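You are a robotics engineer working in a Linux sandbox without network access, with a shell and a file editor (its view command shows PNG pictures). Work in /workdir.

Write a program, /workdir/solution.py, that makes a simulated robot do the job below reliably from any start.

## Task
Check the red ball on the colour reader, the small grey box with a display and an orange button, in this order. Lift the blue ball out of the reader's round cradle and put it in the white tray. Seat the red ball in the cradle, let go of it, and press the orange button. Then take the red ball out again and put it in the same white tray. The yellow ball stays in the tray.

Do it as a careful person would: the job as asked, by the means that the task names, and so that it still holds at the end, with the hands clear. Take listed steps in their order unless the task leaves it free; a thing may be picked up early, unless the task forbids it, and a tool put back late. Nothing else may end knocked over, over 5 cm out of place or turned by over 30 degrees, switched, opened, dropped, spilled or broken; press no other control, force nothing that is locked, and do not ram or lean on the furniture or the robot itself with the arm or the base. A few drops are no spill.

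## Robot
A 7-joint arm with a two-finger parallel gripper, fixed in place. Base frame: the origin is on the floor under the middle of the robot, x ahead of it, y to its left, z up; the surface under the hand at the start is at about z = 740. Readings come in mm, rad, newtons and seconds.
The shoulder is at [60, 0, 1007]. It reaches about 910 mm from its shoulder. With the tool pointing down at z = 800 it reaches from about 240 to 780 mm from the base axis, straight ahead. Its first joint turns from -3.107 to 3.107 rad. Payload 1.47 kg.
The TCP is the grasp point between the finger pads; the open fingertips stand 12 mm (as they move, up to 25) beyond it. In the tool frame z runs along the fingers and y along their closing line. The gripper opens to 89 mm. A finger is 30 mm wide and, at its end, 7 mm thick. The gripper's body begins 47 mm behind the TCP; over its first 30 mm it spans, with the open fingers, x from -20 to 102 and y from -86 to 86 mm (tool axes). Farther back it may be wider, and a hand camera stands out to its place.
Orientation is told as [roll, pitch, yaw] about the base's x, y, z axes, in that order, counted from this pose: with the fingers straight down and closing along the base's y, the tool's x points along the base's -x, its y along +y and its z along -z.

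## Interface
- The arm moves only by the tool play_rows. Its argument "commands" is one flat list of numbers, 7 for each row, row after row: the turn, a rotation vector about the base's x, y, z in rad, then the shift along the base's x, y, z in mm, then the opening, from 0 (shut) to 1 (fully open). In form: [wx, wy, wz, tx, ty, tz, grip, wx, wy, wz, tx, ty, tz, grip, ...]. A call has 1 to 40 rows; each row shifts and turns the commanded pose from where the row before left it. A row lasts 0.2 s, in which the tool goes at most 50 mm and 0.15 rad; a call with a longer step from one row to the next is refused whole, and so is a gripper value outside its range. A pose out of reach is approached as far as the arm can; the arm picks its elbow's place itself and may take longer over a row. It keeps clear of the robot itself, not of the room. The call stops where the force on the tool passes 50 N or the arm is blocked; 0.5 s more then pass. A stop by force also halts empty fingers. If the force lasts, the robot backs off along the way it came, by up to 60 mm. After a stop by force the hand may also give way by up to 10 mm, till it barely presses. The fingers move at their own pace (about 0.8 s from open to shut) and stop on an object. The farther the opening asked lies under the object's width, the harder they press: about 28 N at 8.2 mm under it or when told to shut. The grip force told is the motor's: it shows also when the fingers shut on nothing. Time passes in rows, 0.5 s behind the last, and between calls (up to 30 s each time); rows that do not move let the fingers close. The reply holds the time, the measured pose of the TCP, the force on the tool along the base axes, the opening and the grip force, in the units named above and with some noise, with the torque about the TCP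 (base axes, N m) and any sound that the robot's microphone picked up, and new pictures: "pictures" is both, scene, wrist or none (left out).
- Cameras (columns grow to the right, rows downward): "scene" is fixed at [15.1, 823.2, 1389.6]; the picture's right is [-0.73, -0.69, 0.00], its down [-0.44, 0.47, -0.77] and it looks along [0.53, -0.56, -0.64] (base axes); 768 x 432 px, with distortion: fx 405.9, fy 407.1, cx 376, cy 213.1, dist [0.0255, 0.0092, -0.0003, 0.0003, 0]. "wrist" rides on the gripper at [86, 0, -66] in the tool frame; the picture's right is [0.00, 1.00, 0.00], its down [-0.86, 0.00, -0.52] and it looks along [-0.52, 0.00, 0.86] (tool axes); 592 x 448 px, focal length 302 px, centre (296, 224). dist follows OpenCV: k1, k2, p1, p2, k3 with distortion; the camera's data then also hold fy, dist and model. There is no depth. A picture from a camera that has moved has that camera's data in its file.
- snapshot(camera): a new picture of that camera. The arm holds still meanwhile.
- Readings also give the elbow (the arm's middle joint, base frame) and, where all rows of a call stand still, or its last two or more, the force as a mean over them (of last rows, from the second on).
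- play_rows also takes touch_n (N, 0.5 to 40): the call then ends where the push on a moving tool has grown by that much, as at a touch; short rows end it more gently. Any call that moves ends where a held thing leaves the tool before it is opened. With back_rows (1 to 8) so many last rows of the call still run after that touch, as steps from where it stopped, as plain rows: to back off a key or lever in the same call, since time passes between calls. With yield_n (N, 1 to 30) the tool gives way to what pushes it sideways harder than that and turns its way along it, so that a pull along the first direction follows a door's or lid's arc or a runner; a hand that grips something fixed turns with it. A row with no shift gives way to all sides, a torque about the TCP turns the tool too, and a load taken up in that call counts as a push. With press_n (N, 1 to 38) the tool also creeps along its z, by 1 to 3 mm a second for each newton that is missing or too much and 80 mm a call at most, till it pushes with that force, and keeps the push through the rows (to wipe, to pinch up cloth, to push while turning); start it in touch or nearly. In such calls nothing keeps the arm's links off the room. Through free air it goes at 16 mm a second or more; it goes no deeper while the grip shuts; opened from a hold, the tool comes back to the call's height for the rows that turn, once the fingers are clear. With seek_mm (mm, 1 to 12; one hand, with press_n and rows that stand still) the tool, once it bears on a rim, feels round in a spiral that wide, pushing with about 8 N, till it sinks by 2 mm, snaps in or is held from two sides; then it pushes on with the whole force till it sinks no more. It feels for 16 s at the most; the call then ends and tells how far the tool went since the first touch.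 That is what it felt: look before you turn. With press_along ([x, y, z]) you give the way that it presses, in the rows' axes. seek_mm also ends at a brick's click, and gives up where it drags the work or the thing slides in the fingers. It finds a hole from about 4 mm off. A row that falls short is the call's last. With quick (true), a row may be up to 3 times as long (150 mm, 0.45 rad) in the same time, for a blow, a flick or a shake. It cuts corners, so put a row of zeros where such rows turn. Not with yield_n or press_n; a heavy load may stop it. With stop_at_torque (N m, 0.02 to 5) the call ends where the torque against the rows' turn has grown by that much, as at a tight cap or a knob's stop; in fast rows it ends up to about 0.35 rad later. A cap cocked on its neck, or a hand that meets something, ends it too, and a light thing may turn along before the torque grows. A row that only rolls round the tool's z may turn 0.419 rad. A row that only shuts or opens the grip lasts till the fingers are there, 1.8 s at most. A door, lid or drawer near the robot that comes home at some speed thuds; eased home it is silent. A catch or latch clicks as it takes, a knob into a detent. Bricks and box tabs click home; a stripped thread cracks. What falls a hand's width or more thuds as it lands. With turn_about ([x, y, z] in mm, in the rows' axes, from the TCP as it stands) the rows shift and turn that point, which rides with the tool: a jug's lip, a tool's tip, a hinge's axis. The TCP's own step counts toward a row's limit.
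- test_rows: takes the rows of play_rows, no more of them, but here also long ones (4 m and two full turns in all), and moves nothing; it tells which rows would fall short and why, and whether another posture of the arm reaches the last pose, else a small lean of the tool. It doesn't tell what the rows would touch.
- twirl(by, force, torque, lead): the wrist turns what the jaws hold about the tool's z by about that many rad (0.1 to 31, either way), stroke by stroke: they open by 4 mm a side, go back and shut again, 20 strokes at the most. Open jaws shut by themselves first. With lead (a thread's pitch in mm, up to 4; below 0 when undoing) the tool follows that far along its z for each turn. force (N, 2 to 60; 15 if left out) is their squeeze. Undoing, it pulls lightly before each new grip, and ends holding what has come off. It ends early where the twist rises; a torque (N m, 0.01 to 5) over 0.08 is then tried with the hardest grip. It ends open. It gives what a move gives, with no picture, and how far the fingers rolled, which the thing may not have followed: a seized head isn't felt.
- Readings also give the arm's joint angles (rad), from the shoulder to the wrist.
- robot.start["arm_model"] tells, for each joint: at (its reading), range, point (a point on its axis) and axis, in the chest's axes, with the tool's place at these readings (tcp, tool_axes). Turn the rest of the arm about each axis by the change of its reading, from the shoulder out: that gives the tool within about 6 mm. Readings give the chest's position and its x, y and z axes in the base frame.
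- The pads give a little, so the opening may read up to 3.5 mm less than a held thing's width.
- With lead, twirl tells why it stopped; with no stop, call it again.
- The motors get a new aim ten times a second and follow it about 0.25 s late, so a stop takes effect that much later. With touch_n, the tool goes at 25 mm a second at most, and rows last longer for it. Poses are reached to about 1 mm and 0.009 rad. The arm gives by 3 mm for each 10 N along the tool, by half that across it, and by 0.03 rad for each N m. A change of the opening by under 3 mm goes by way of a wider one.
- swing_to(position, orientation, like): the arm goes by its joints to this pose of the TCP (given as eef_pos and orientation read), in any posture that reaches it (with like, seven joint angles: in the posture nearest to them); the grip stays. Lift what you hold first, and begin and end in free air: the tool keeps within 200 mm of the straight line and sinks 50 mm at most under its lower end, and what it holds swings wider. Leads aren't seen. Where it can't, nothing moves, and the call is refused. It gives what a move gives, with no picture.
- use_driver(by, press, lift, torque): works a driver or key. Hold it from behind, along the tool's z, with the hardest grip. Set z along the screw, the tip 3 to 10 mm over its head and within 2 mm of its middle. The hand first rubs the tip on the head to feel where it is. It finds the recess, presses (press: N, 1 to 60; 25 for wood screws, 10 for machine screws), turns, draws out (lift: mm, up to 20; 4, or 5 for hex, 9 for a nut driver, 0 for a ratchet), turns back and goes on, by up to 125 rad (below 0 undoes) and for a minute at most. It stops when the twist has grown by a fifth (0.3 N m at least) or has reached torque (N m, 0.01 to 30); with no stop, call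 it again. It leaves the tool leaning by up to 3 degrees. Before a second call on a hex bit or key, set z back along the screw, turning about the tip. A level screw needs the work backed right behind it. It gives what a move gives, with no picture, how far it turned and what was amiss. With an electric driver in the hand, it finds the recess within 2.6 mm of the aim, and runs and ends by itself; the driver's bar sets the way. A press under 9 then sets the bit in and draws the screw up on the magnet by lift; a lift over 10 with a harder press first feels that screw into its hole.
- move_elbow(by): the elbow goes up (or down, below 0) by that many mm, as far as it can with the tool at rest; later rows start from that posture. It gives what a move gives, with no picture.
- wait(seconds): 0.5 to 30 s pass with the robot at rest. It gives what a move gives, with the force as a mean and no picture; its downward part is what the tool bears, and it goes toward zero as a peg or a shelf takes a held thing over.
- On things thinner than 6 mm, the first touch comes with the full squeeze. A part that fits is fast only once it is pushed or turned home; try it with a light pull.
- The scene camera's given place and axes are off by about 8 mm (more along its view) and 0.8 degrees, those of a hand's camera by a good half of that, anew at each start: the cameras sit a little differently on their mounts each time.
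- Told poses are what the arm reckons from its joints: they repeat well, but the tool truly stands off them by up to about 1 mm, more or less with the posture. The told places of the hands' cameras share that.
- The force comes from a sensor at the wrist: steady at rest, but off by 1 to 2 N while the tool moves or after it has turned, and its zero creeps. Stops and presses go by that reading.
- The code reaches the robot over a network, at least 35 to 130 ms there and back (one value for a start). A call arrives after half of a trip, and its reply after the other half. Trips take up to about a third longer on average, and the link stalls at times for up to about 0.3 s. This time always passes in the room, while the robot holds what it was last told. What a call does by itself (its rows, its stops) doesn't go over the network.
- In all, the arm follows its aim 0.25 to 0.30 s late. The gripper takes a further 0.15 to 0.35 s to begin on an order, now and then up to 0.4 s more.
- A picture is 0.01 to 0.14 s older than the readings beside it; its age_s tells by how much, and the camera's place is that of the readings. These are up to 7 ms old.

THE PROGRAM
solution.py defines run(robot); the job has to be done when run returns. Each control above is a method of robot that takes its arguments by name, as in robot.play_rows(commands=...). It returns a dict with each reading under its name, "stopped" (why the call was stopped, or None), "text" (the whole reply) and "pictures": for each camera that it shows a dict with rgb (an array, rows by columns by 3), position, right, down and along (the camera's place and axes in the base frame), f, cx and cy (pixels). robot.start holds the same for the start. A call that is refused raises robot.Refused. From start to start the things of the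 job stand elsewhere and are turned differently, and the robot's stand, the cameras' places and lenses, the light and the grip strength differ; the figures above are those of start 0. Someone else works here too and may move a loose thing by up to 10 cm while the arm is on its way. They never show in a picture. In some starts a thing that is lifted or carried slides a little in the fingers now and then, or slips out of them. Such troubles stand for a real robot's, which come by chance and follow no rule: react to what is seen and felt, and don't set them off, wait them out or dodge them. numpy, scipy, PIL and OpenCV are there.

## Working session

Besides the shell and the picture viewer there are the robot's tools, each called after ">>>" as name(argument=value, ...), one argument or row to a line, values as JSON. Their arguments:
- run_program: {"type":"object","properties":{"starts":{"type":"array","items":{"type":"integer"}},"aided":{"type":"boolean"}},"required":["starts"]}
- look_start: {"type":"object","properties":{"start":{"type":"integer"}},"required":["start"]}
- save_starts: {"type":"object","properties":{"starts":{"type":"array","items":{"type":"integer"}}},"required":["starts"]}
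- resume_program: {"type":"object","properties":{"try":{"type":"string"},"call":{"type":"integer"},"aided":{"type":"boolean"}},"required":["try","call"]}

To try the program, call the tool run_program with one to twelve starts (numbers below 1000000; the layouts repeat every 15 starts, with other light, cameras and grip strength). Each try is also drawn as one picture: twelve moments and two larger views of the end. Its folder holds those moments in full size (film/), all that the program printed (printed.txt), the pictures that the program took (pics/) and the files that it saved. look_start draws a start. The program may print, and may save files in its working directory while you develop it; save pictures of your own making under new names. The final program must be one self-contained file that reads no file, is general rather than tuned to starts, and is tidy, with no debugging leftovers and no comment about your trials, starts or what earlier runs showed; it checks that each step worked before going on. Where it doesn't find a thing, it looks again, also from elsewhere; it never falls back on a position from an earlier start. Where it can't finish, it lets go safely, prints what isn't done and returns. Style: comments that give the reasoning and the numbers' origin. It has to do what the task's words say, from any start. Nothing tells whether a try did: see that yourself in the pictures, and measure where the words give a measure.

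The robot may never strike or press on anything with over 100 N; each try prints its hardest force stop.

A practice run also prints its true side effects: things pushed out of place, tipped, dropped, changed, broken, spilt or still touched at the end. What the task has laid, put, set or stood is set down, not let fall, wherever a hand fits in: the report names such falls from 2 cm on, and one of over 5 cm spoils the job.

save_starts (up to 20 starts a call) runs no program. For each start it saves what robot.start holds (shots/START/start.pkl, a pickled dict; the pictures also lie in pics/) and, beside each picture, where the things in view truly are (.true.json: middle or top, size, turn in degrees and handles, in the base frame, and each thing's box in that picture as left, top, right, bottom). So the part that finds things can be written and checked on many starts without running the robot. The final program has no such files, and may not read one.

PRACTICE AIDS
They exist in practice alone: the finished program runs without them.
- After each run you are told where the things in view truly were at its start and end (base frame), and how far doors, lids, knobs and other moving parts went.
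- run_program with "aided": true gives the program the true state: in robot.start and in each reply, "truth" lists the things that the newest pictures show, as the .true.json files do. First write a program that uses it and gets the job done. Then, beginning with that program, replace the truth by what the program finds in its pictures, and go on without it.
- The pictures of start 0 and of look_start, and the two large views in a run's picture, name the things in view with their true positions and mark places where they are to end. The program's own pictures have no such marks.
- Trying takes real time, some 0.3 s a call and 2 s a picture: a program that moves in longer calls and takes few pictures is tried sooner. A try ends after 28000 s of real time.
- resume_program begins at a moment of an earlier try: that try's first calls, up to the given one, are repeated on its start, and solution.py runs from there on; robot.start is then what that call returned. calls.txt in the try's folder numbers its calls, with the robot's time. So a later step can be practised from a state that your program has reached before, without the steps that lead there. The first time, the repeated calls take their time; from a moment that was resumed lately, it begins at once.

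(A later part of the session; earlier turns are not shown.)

View /workdir/pics/sc0.png

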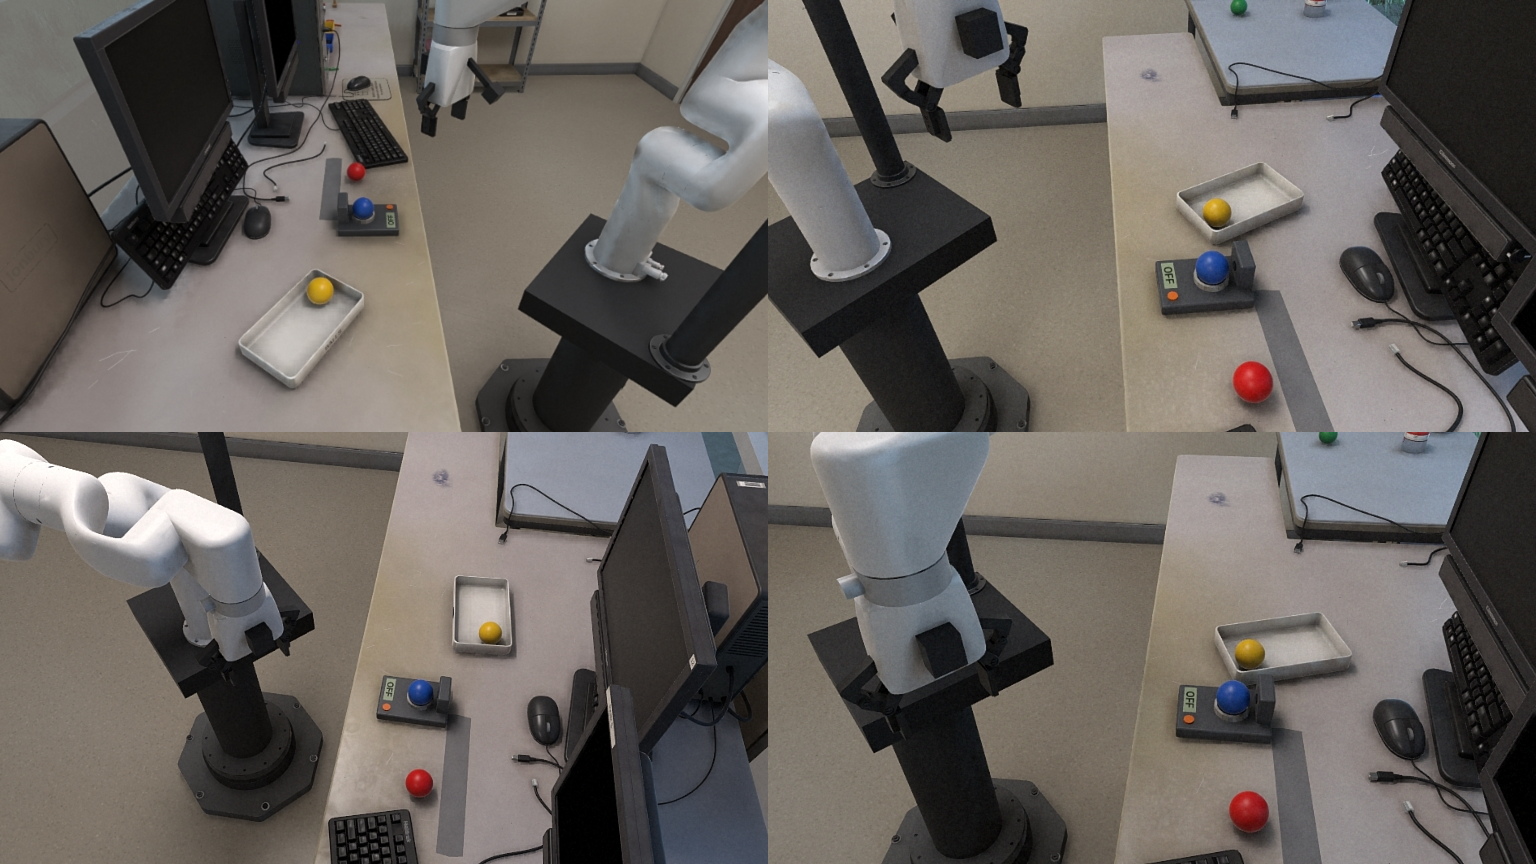

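View /workdir/pics/sc4.png

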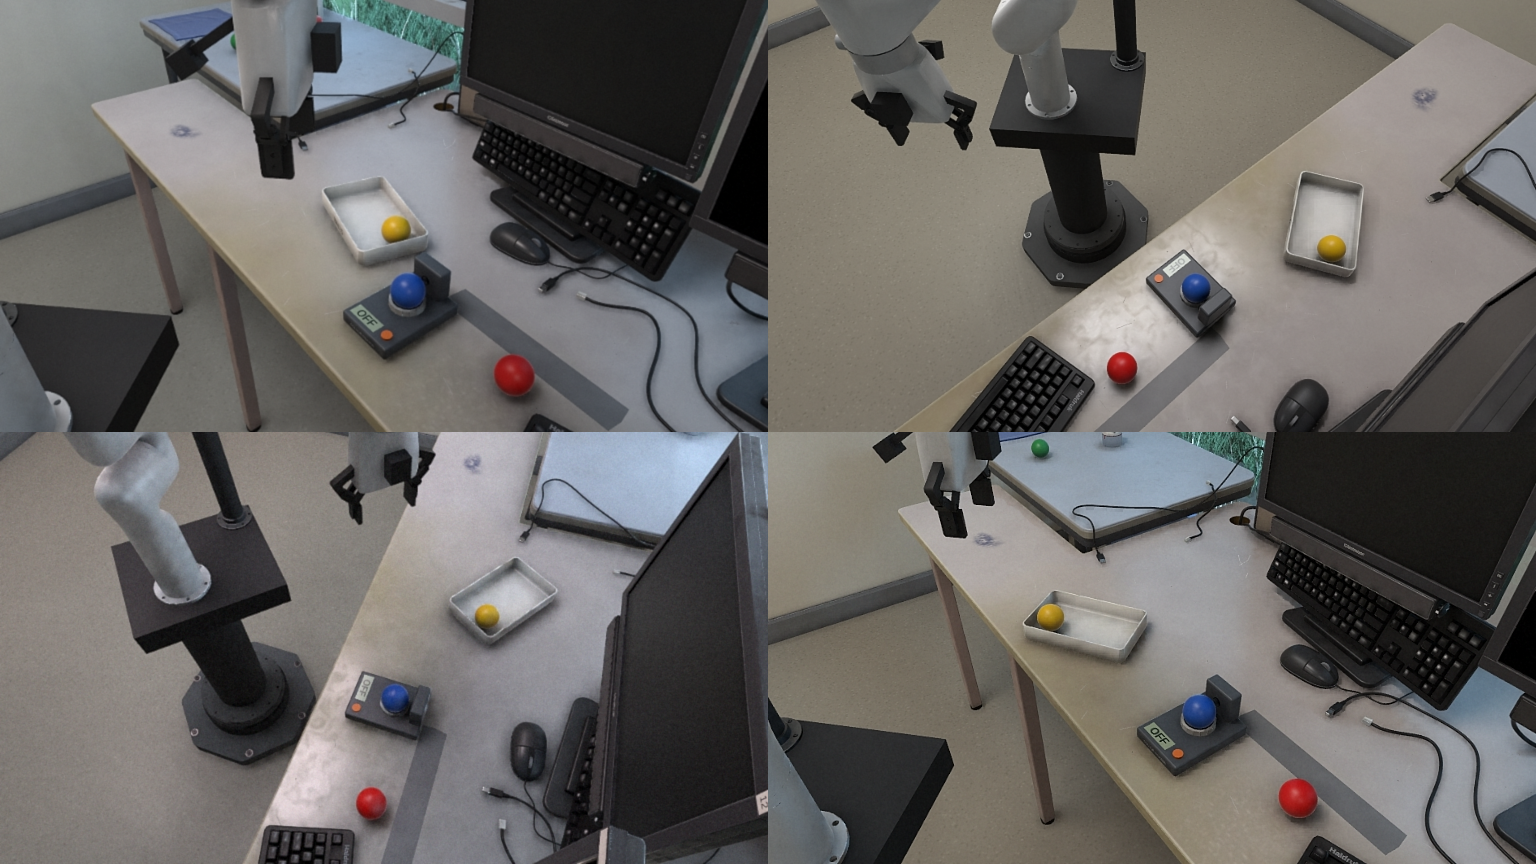

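View /workdir/pics/sc8.png

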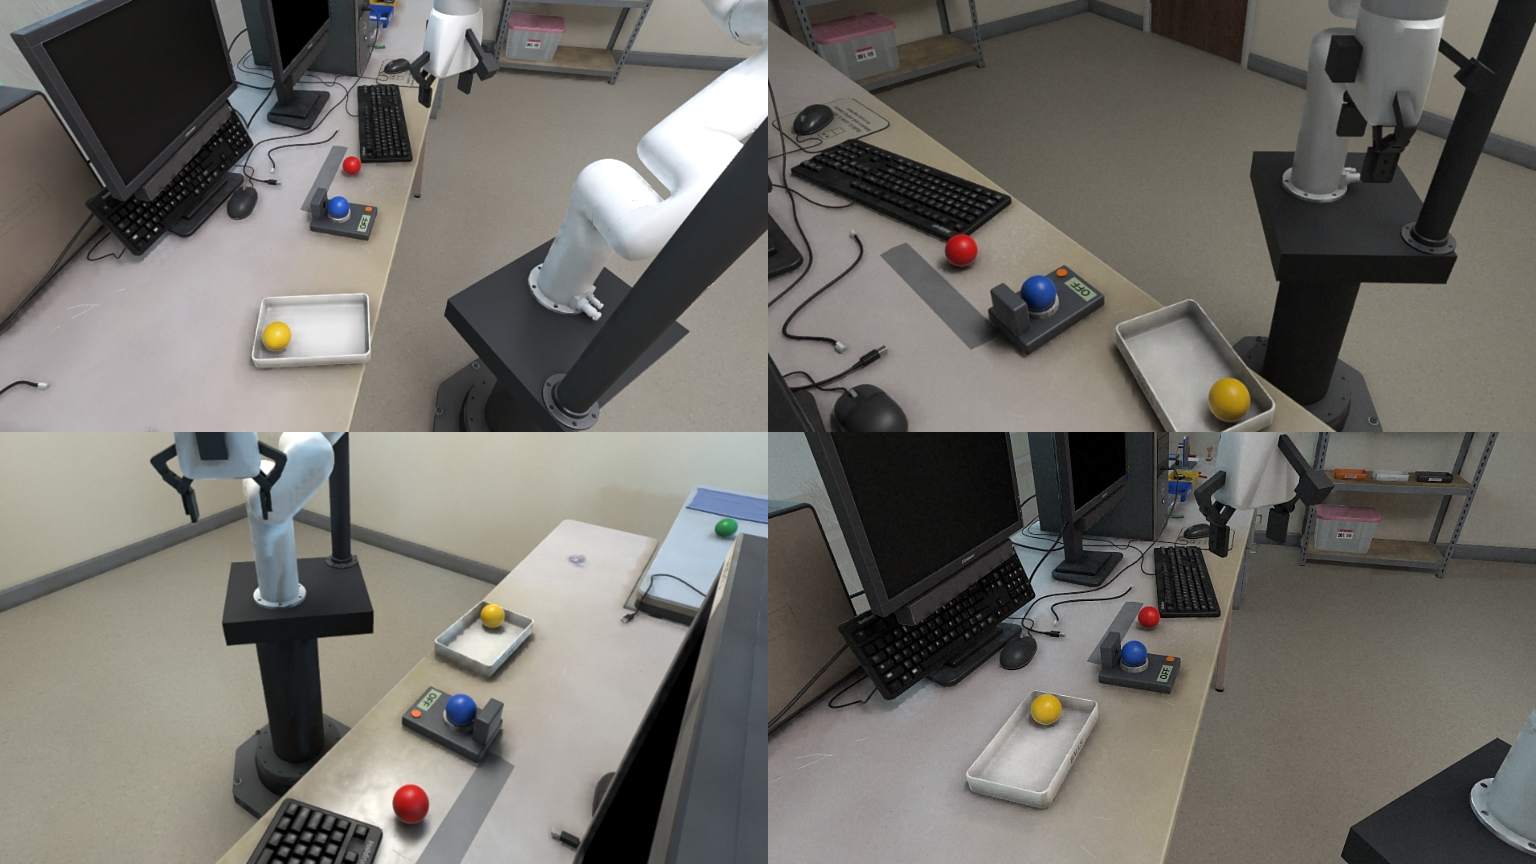

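View /workdir/pics/wr0.png

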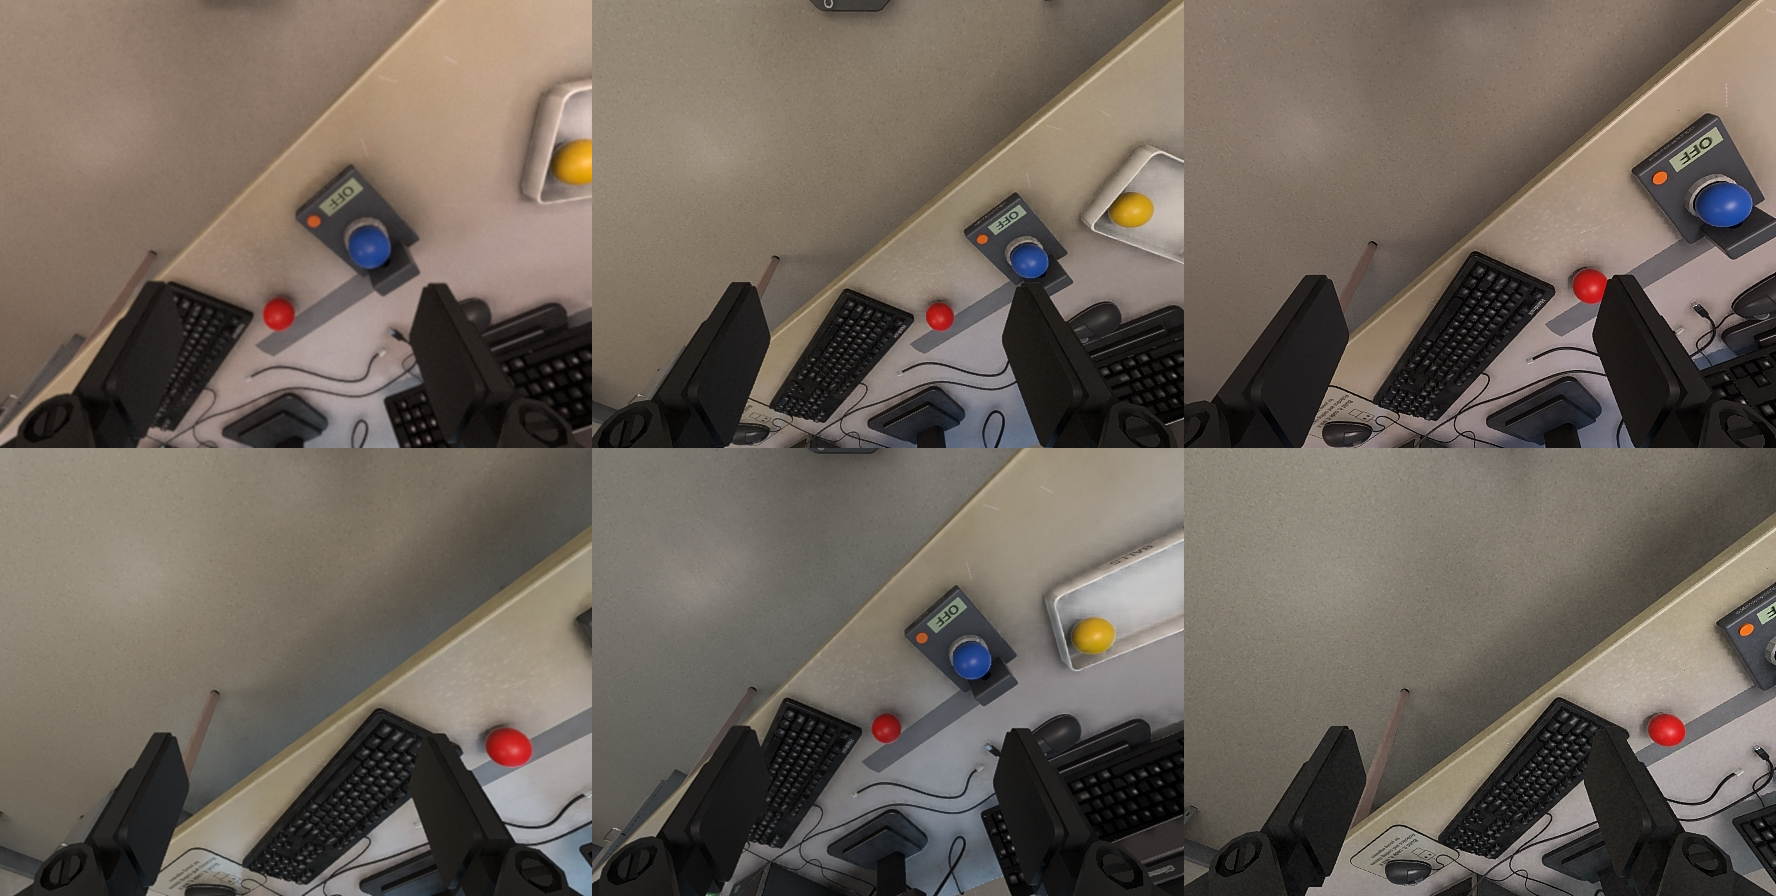

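View /workdir/pics/wr6.png

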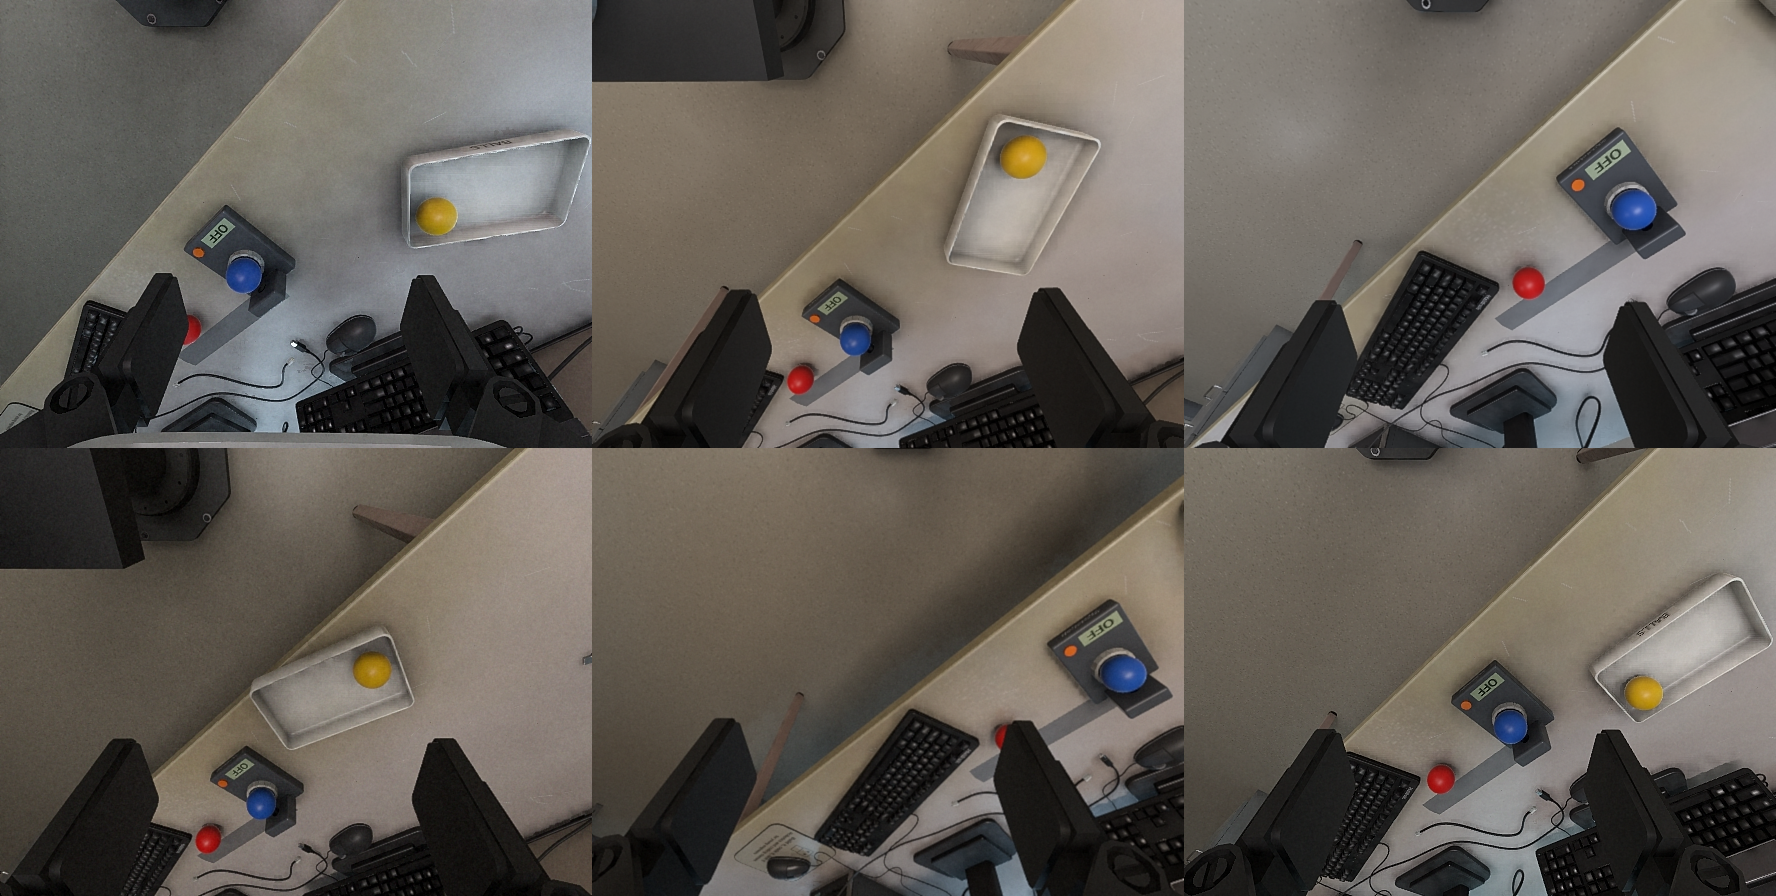

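View /workdir/pics/wr12.png

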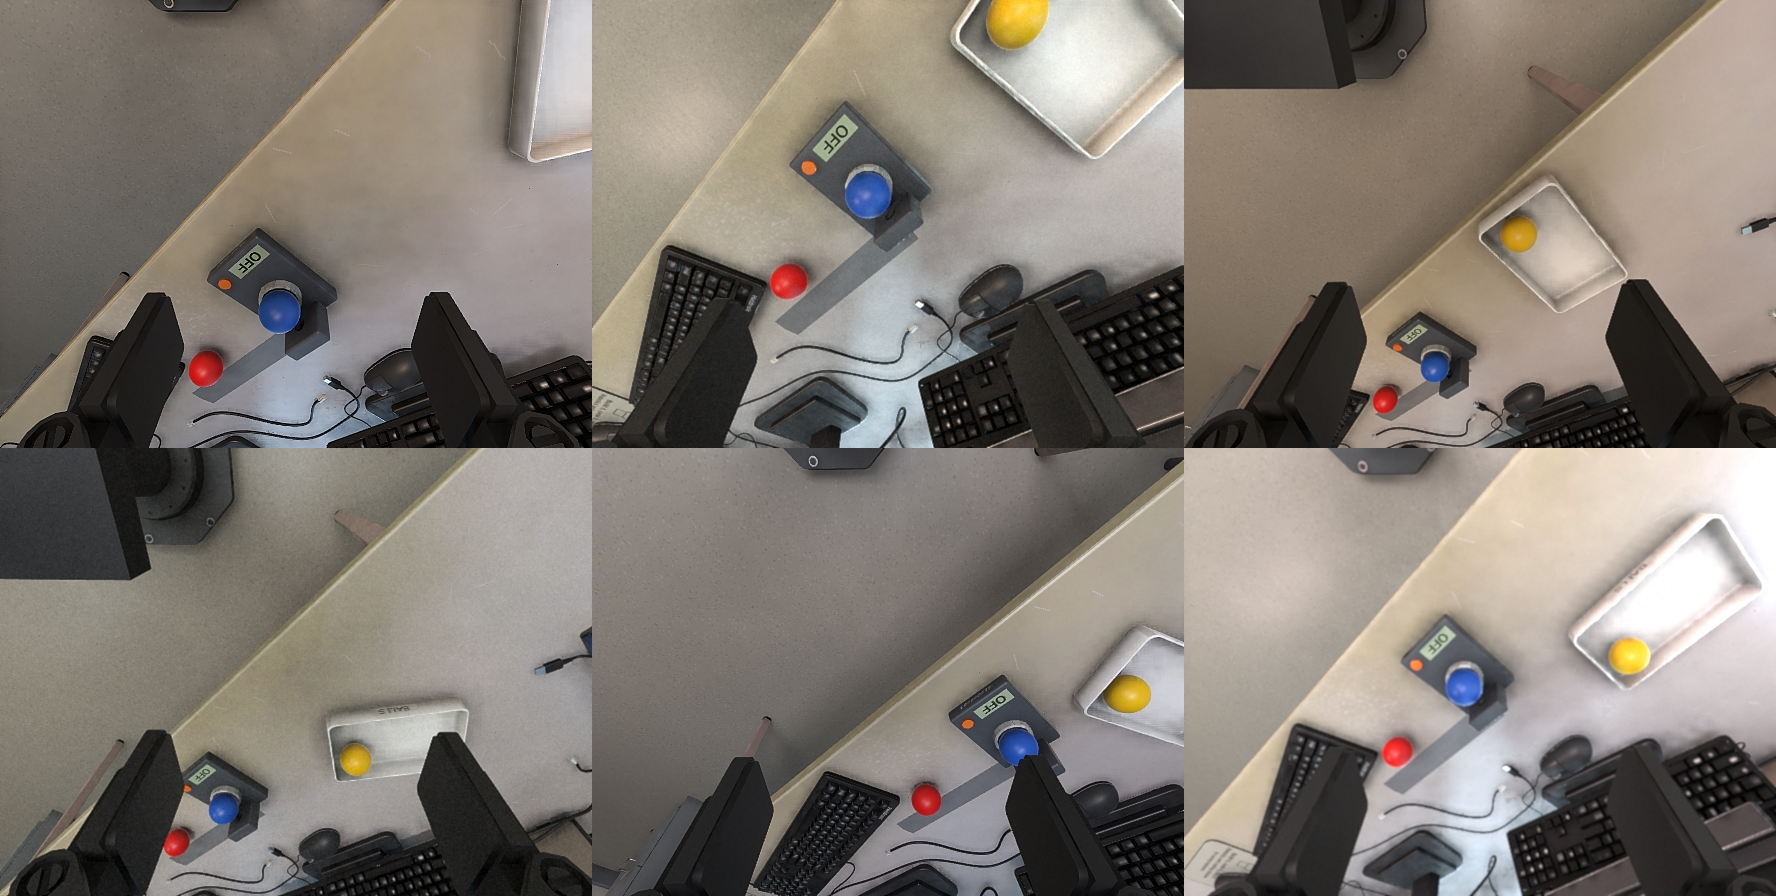

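```bash
cd /workdir; cat > summ2.py <<'E'
import pickle,json,sys,numpy as np,cv2
from scipy.spatial.transform import Rotation as Ro
A={}
for i in range(20):
    s=pickle.load(open(f'shots/{i}/start.pkl','rb'))
    T={}
    for c in('scene','wrist'):
        for t in json.load(open(f'shots/{i}/pics/000_{c}.true.json'))['things']:
            T.setdefault(t['name'],t)
    c=np.array(T['colour reader cradle']['top']);c[2]=740
    M=Ro.from_euler('z',45,degrees=True).as_matrix()
    for n,t in T.items():
        p=M@(np.array(t.get('centre',t.get('top')))-c)
        A.setdefault(n,[]).append((i,p.round(0).tolist(),t.get('size'),t.get('yaw')))
    R=Ro.from_euler('xyz',s['orientation']).as_matrix()@np.diag([-1,1,-1])
    w=s['pictures']['wrist']
    tr=T['balls tray']
    yl=''
    if 'yellow ball' in T:
        yl=(Ro.from_euler('z',-tr['yaw'],degrees=True).as_matrix()@(np.array(T['yellow ball']['centre'])-tr['top'])).round(0)
    print(i,(R.T@(w['position']-s['eef_pos'])).round(1),(R.T@w['along']).round(3),(R.T@w['right']).round(3),w.get('dist'),s['pictures']['scene']['f'],s['joint angles'],yl)
for n,v in A.items():
    if 'key' in n and 'escape' not in n: continue
    print(n,v if 'tray' in n else v[:2])
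E
python3 summ2.py
```

```text
0 [ 86.6  -0.3 -66.8] [-0.517  0.001  0.856] [0.001 1.    0.   ] None 405.9 [1.052, -0.264, -0.466, 2.094, -0.122, 1.285, -2.508] [66. 18. 27.]
1 [ 87.   -0.1 -66.9] [-0.517 -0.001  0.856] [-0.  1.  0.] None 516.9 [1.309, -0.639, -0.679, 2.108, -0.382, 1.557, -2.402] 
2 [ 87.    0.2 -66.9] [-0.518 -0.     0.855] [-0.002  1.    -0.001] None 581.5 [1.328, -0.864, -0.965, 2.143, -0.675, 1.581, -2.578] 
3 [ 86.8   0.6 -66.8] [-0.517 -0.001  0.856] [-0.002  1.    -0.   ] None 577.1 [-1.702, -0.92, 1.141, 2.159, 0.81, 1.51, 2.299] 
4 [ 86.9   0.  -66.6] [-0.516 -0.002  0.857] [-0.     1.     0.002] None 571.9 [1.309, -0.536, -0.672, 2.058, -0.323, 1.522, -2.417] [66. 17. 27.]
5 [ 86.6  -0.  -66.7] [-0.518  0.     0.855] [0.001 1.    0.   ] None 497.1 [-1.627, -0.799, 1.045, 2.0, 0.668, 1.606, 2.419] 
6 [ 86.    0.2 -66.5] [-0.517  0.001  0.856] [-0.001  1.    -0.002] None 461.9 [0.89, -0.035, 0.031, 1.838, 0.0, 1.34, -2.222] [66. 19. 27.]
7 [ 86.1  -0.3 -66.8] [-0.518 -0.002  0.856] [-0.002  1.     0.002] None 561.9 [1.136, -0.319, 0.031, 2.086, 0.01, 1.375, -1.977] [66. 19. 27.]
8 [ 86.6   0.6 -66.6] [-0.518  0.     0.856] [-0.001  1.    -0.001] None 402.0 [1.145, -0.639, -0.604, 2.182, -0.344, 1.511, -2.48] 
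9 [ 86.3  -0.3 -66.8] [-0.517 -0.002  0.856] [-0.001  1.     0.002] None 581.5 [1.323, -0.155, 0.016, 1.918, 0.002, 1.377, -1.805] [66. 18. 27.]
10 [ 86.7  -0.4 -66.4] [-0.517  0.001  0.856] [ 0.001  1.    -0.001] None 466.6 [-1.421, -0.829, 0.833, 2.063, 0.581, 1.689, 2.436] 
11 [ 86.6   0.4 -66.5] [-0.515  0.     0.857] [0.001 1.    0.   ] None 464.6 [0.777, -0.225, -0.127, 1.951, -0.028, 1.414, -2.484] [66. 18. 27.]
12 [ 86.6   0.4 -66.9] [-0.517  0.     0.856] [-0.  1. -0.] None 415.7 [0.726, -0.126, -0.017, 2.121, -0.003, 1.147, -2.431] [66. 18. 27.]
13 [ 86.4  -0.3 -66.6] [-0.519  0.001  0.855] [-0.     1.    -0.001] None 504.4 [0.579, 0.016, 0.044, 1.81, 0.0, 1.318, -2.519] [66. 18. 27.]
14 [ 86.1  -0.3 -66.8] [-0.517  0.     0.856] [ 0.  1. -0.] None 453.2 [1.183, -0.265, 0.038, 2.053, 0.01, 1.354, -1.923] [66. 18. 27.]
15 [ 86.   -0.7 -66.7] [-0.515  0.002  0.857] [ 0.001  1.    -0.001] None 422.6 [1.363, -0.155, 0.003, 1.948, 0.0, 1.349, -1.777] [66. 18. 27.]
16 [ 86.3  -0.1 -66.8] [-0.517 -0.     0.856] [0.001 1.    0.001] None 469.0 [1.127, -0.578, -0.522, 2.288, -0.281, 1.375, -2.409] [66. 18. 27.]
17 [ 86.4   0.1 -66.7] [-0.518 -0.001  0.855] [-0.001  1.     0.   ] None 581.5 [0.721, -0.208, 0.026, 1.916, 0.005, 1.433, -2.396] [66. 17. 27.]
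18 [ 86.7   0.3 -66.4] [-0.516 -0.001  0.856] [-0.     1.     0.001] None 496.5 [1.108, -0.586, -0.524, 2.234, -0.283, 1.435, -2.442] [66. 18. 27.]
19 [ 86.1  -0.3 -67.1] [-0.517 -0.001  0.856] [-0.001  1.     0.   ] None 414.9 [1.679, -0.689, -1.068, 2.089, -0.597, 1.456, -2.335] 
blue ball [(0, [0.0, 0.0, 48.0], [52.0, 52.0, 52.0], -45.0), (1, [0.0, 0.0, 48.0], [52.0, 52.0, 52.0], -45.0)]
balls tray [(0, [-300.0, 109.0, 3.0], [198.0, 118.0], -80.0), (1, [-194.0, 91.0, 3.0], [198.0, 118.0], -110.0), (2, [-258.0, 115.0, 3.0], [198.0, 118.0], -41.0), (3, [-163.0, 88.0, 3.0], [198.0, 118.0], -117.0), (4, [-210.0, 98.0, 3.0], [198.0, 118.0], -61.0), (5, [-308.0, 52.0, 3.0], [198.0, 118.0], -13.0), (6, [-319.0, 145.0, 3.0], [198.0, 118.0], -79.0), (7, [-326.0, -9.0, 3.0], [198.0, 118.0], 168.0), (8, [-303.0, -41.0, 3.0], [198.0, 118.0], 61.0), (9, [-233.0, -73.0, 3.0], [198.0, 118.0], 117.0), (10, [-257.0, -71.0, 3.0], [198.0, 118.0], 132.0), (11, [-245.0, 88.0, 3.0], [198.0, 118.0], -46.0), (12, [-410.0, -17.0, 3.0], [198.0, 118.0], -165.0), (13, [-247.0, 39.0, 3.0], [198.0, 118.0], -124.0), (14, [-305.0, -32.0, 3.0], [198.0, 118.0], -139.0), (15, [-300.0, 109.0, 3.0], [198.0, 118.0], -80.0), (16, [-194.0, 91.0, 3.0], [198.0, 118.0], -110.0), (17, [-258.0, 115.0, 3.0], [198.0, 118.0], -41.0), (18, [-163.0, 88.0, 3.0], [198.0, 118.0], -117.0), (19, [-210.0, 98.0, 3.0], [198.0, 118.0], -61.0)]
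red ball [(0, [189.0, 21.0, 26.0], [52.0, 52.0, 52.0], -45.0), (1, [189.0, 19.0, 26.0], [52.0, 52.0, 52.0], -45.0)]
colour reader cradle [(0, [0.0, 0.0, 22.0], [54.0, 54.0], -45.0), (1, [0.0, 0.0, 22.0], [54.0, 54.0], -45.0)]
read button [(0, [32.0, -66.0, 24.0], None, None), (1, [33.0, -66.0, 24.0], None, None)]
colour reader [(0, [1.0, -12.0, 37.0], [100.0, 145.0, 75.0], -45.0), (1, [0.0, -13.0, 37.0], [100.0, 145.0, 75.0], -45.0)]
yellow ball [(0, [-235.0, 86.0, 30.0], [52.0, 52.0, 52.0], -80.0), (4, [-142.0, 97.0, 30.0], [52.0, 52.0, 52.0], -61.0)]
main keyboard escape key [(0, [259.0, -14.0, 17.0], None, None), (8, [258.0, -15.0, 17.0], None, None)]
spare monitor screen [(13, [-13.0, 344.0, 343.0], None, None), (17, [-13.0, 344.0, 343.0], None, None)]
spare mouse second button [(13, [30.0, 245.0, 24.0], None, None)]
spare mouse [(13, [1.0, 257.0, 18.0], [62.0, 112.0, 36.0], -129.0)]
spare mouse wheel [(13, [30.0, 260.0, 24.0], None, None)]
programming lead square plug [(13, [95.0, 217.0, 5.0], [12.0, 11.0, 45.0], 138.0)]
spare mouse main button [(13, [28.0, 275.0, 24.0], None, None)]
```

>>> look_start(
  start=11,
)

```text
time: 0.0
eef_pos: [392.9, 244.0, 1080.6]
orientation: [0.0, 0.0, 0.0]
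wrist_force: [0.0, 0.0, 0.0]
wrist_torque: [0.0, 0.0, 0.0]
finger_gap: 88.7
grip_force: 0.1
joint angles: [0.777, -0.225, -0.127, 1.951, -0.028, 1.414, -2.484]
elbow: [53.9, -14.9, 1304.1]
chest position: [0.1, 0.0, 1007.2]
chest axes: [[1.0, 0.0004, 0.0], [-0.0004, 1.0, 0.0], [0.0, 0.0, 1.0]]
pictures: runs/002_start11/pics/000_scene.png, runs/002_start11/pics/000_wrist.png
```

```bash
cd /workdir; cat > z.py <<'E'
import pickle,json,sys,numpy as np,cv2
def crop(i,c,x,y,w=160,h=120,k=4):
    s=pickle.load(open(f'shots/{i}/start.pkl','rb'))
    im=s['pictures'][c]['rgb'][y-h//2:y+h//2,x-w//2:x+w//2]
    return cv2.resize(im,None,fx=k,fy=k,interpolation=cv2.INTER_CUBIC)
im=np.vstack([np.hstack([crop(4,'scene',400,305),crop(9,'scene',280,305)]),np.hstack([crop(4,'scene',375,220),crop(11,'scene',265,318)])])
cv2.imwrite('pics/z.png',im[...,::-1])
# compare given projection with true boxes
for i in range(20):
    s=pickle.load(open(f'shots/{i}/start.pkl','rb'))
    out=[]
    for c in('scene','wrist'):
        p=s['pictures'][c]
        for t in json.load(open(f'shots/{i}/pics/000_{c}.true.json'))['things']:
            if t['name'] in('blue ball','red ball') and 'box' in t:
                d=np.array(t['centre'])-p['position'];z=d@p['along']
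                u=p['cx']+p['f']*(d@p['right'])/z;v=p['cy']+p['f']*(d@p['down'])/z
                b=t['box'];out.append((c[0],t['name'][0],round((b[0]+b[2])/2-u,1),round((b[1]+b[3])/2-v,1)))
    print(i,' '.join(f'{a}{b}({c},{d})' for a,b,c,d in out))
E
python3 z.py
```

```text
0 sb(-1.6,2.9) sr(-0.9,3.3) wb(1.9,-1.3) wr(1.9,-2.8)
1 sb(3.0,-1.0) sr(6.2,0.1) wb(0.2,-0.9) wr(-0.3,-1.1)
2 sb(5.9,-0.8) sr(5.9,-0.1) wb(2.7,-3.8) wr(-1.3,-1.6)
3 sb(2.3,3.2) sr(3.8,1.8) wr(1.7,-0.8)
4 sb(6.4,2.0) sr(5.3,1.9) wb(-1.9,-3.7) wr(-2.2,-4.0)
5 sb(6.8,4.1) sr(7.5,5.7) wr(-3.4,-2.0)
6 sb(0.7,6.3) sr(0.6,8.6) wb(1.9,-3.9) wr(8.3,-6.1)
7 sb(-6.1,-6.5) sr(-6.9,-6.7) wb(1.0,4.3) wr(-0.3,5.2)
8 sb(-5.6,2.4) sr(-6.2,1.3) wb(4.5,1.8) wr(0.8,2.5)
9 sb(-3.2,7.8) sr(-3.4,7.1) wb(-5.0,4.5) wr(-5.7,5.0)
10 sb(-9.0,2.8) sr(-10.3,1.4) wb(2.5,-3.5) wr(-9.2,-5.0)
11 sb(-1.8,-8.1) sr(-1.7,-7.3) wb(-3.3,-0.1) wr(-3.3,0.3)
12 sb(-13.4,1.3) sr(-14.3,0.8) wb(0.8,3.3) wr(1.1,3.1)
13 sb(-6.8,-2.1) sr(-8.3,-3.2) wb(-2.7,3.2) wr(-4.5,5.3)
14 sb(0.2,-1.9) sr(0.6,-2.3) wb(-1.9,-1.7) wr(-1.9,-0.8)
15 sb(-8.4,-6.4) sr(-9.9,-5.8) wb(-0.3,-0.6) wr(-1.2,-1.6)
16 sb(0.1,-3.7) sr(0.9,-5.8) wb(0.9,3.0) wr(1.4,2.8)
17 sb(6.5,3.7) sr(6.7,4.8) wb(-0.3,6.2) wr(-1.7,7.7)
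18 sb(-5.6,7.0) sr(-5.6,6.8) wb(-0.9,0.6) wr(0.7,0.7)
19 sb(-6.6,-8.3) sr(-6.4,-7.8) wb(6.3,1.4) wr(4.1,3.1)
```

View /workdir/pics/z.png

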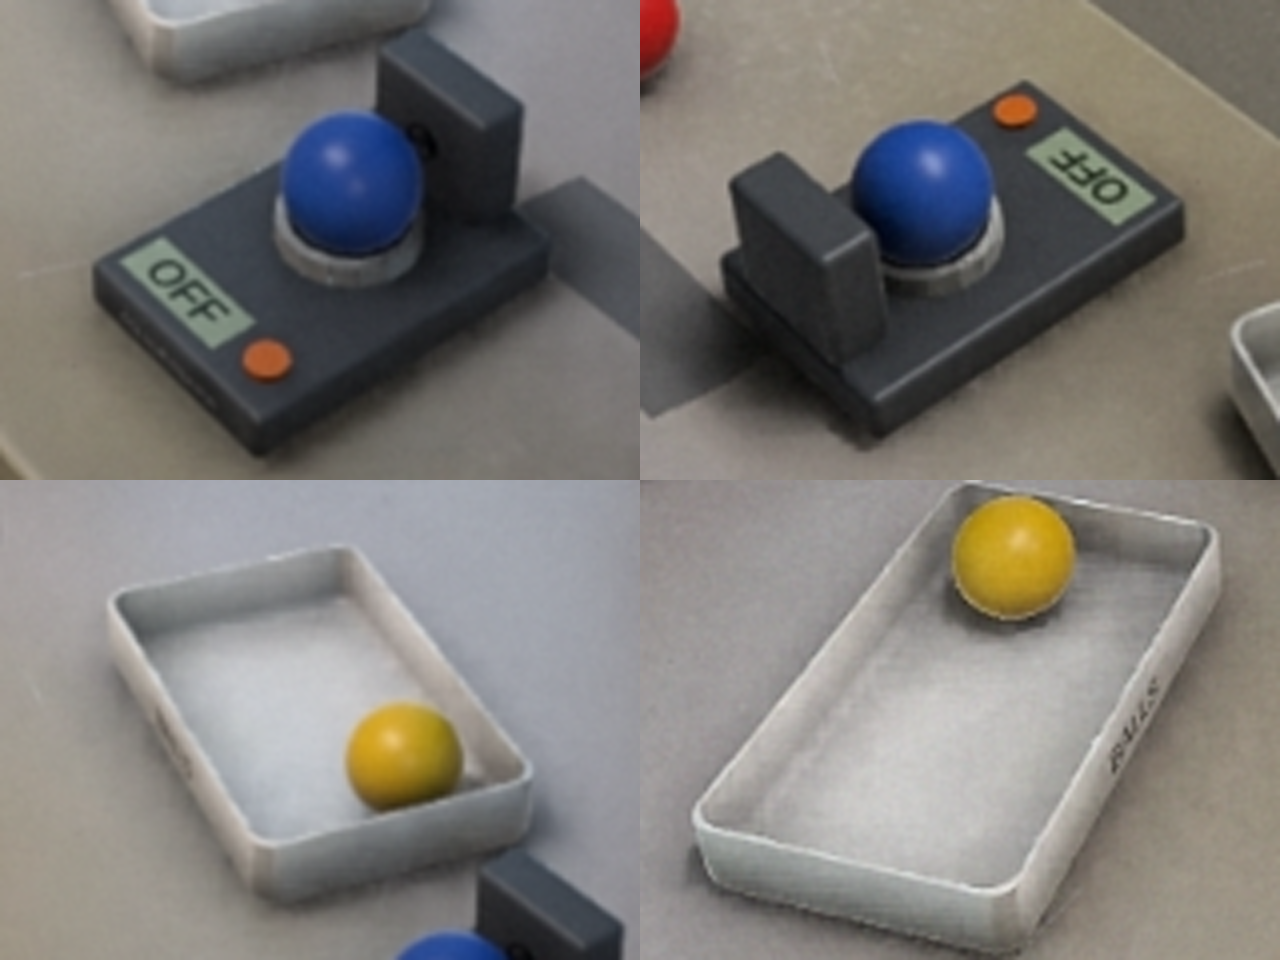

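```bash
cd /workdir; cat > solution.py <<'E'
import pickle
import numpy as np
from scipy.spatial.transform import Rotation as Rot
SH=np.array([60.,0,1007]); DOWN=np.diag([-1.,1,-1])
def wrap(a): return (a+np.pi)%(2*np.pi)-np.pi
def bearing(p): return np.arctan2(p[1],p[0]-60)
def lean_for(p):
    r=np.hypot(p[0]-60,p[1])
    for l in np.arange(0,.8,.01):
        if np.hypot(r-247*np.sin(l)-76*np.cos(l),p[2]-1007+247*np.cos(l)-76*np.sin(l))<620: break
    return l
def axes(p,phi):
    b=bearing(p)
    return (Rot.from_rotvec(lean_for(p)*np.array([np.sin(b),-np.cos(b),0]))*Rot.from_euler('z',phi+np.pi))
class Arm:
    def __init__(s,robot):
        s.r=robot;s.log=[];s.T={};s.grip=1.;s.take(robot.start,'start')
        g=bearing(s.p)-robot.start['joint angles'][6]
        s.phi=g+wrap(robot.start['orientation'][2]+np.pi-g)
    def take(s,o,tag):
        s.o=o;s.p=np.array(o['eef_pos']);s.R=Rot.from_euler('xyz',o['orientation'])
        for t in o.get('truth',[]) or []:
            s.T[t['name']]=t
        print(tag,o['time'],o['eef_pos'],o['orientation'],'F',o['wrist_force'],'gap',o['finger_gap'],o['grip_force'],o['joint angles'],o['stopped'],[ (k,o[k]) for k in o if k not in s.r.start])
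        if o.get('pictures'): s.log.append((tag,o))
    def go(s,p,phi=None,gap=None,step=35,tag='',**kw):
        p=np.array(p,float);phi=s.phi if phi is None else phi
        if gap is not None: s.grip=gap/89
        n=int(np.ceil(max(np.linalg.norm(p-s.p)/step,abs(phi-s.phi)/.13,1)*1.3))+1
        u=np.minimum(np.minimum(np.arange(n)+1,n-np.arange(n)),max(1,n*.22));u=np.cumsum(u)/u.sum()
        rows=[];q=s.p;R=s.R
        for t in u:
            q2=s.p+t*(p-s.p);R2=axes(q2,s.phi+t*(phi-s.phi))
            rows.append([*(R2*R.inv()).as_rotvec(),*(q2-q),s.grip]);q,R=q2,R2
        s.phi=phi
        while len(rows)>40:
            s.r.play_rows(commands=[float(x) for r in rows[:40] for x in r]);rows=rows[40:]
        s.take(s.r.play_rows(commands=[float(x) for r in rows for x in r],**kw),tag)
    def fingers(s,gap,tag='',**kw):
        s.grip=gap/89
        s.take(s.r.play_rows(commands=[0,0,0,0,0,0,s.grip]*2,**kw),tag)
def run(robot):
    print(type(robot.start['truth']))
    a=Arm(robot);T=a.T;Z=lambda p,z:np.array([p[0],p[1],z]);W=dict(pictures='wrist');B=dict(pictures='both')
    try:
        c=np.array(T['blue ball']['centre']);b=bearing(c);sg=np.sign(a.phi-bearing(a.p))
        rad=np.array([np.cos(b),np.sin(b),0])
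        a.go(Z(c-40*rad,980),b+sg*2.5,tag='cal0',**W)
        a.go(Z(c-40*rad,980),b+sg*1.2,tag='cal1',**W)
        ph=np.pi/4
        tr=np.array(T['balls tray']['top']);ty=np.radians(T['balls tray']['yaw']);ax=np.array([np.cos(ty),np.sin(ty),0])
        a.go(Z(tr,960),bearing(tr),tag='tray',**B)
        a.go(Z(c,890),ph,gap=76,tag='overblue',**B)
        c=np.array(T['blue ball']['centre'])
        a.go(Z(c,790),step=20,tag='atblue',**W)
        a.fingers(0,'shut',**W)
        a.go(Z(c,860),step=20,tag='lift',**W)
        def put(off):
            tr=np.array(T['balls tray']['top']);ty=np.radians(T['balls tray']['yaw']);ax=np.array([np.cos(ty),np.sin(ty),0])
            q=tr+off*ax;bb=bearing(q);f=bb+wrap(2*(ty+np.pi/2-bb))/2
            a.go(Z(q,860),f,step=25,tag='overtray',**B)
            a.go(Z(q,790),step=20,tag='low')
            a.go(Z(q,765),step=3,touch_n=3,tag='touch');print(a.o['text'])
            a.fingers(68,'open',**W)
            a.go(Z(q,900),tag='up',**W)
        put(-62)
        r=np.array(T['red ball']['centre'])
        a.go(Z(r,900),bearing(r),tag='overred',**B)
        r=np.array(T['red ball']['centre'])
        a.go(Z(r,850),bearing(r)+.9,gap=72,tag='overred2',**W)
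        a.go(Z(r,771),step=20,tag='atred',**B)
        a.fingers(0,'shut')
        a.go(Z(r,860),step=20,tag='lift',**W)
        a.go(Z(c,860),ph,step=25,tag='overcradle',**W)
        a.go(Z(c,810),step=20,tag='low')
        a.go(Z(c,785),step=3,touch_n=3,tag='touch')
        a.fingers(72,'open',**W)
        a.go(Z(c,890),tag='up',**W)
        k=np.array(T['read button']['centre'])
        a.go(Z(k,860),gap=0,tag='overbutton',**W)
        a.go(Z(k,803),step=20,tag='low',**B)
        a.go(Z(k,780),step=2,touch_n=6,tag='press',**B);print(a.o['text'],T['read button'])
        a.go(Z(k,860),tag='up',**W)
        a.go(Z(c,890),gap=76,tag='after',**W)
        a.go(Z(c,790),step=20,tag='atred')
        a.fingers(0,'shut')
        a.go(Z(c,860),step=20,tag='lift',**W)
        put(0)
        a.go(Z(c,950),ph,tag='end',**B)
    finally:
        pickle.dump(a.log,open('log.pkl','wb'))
E
```

```text
(no output)
```

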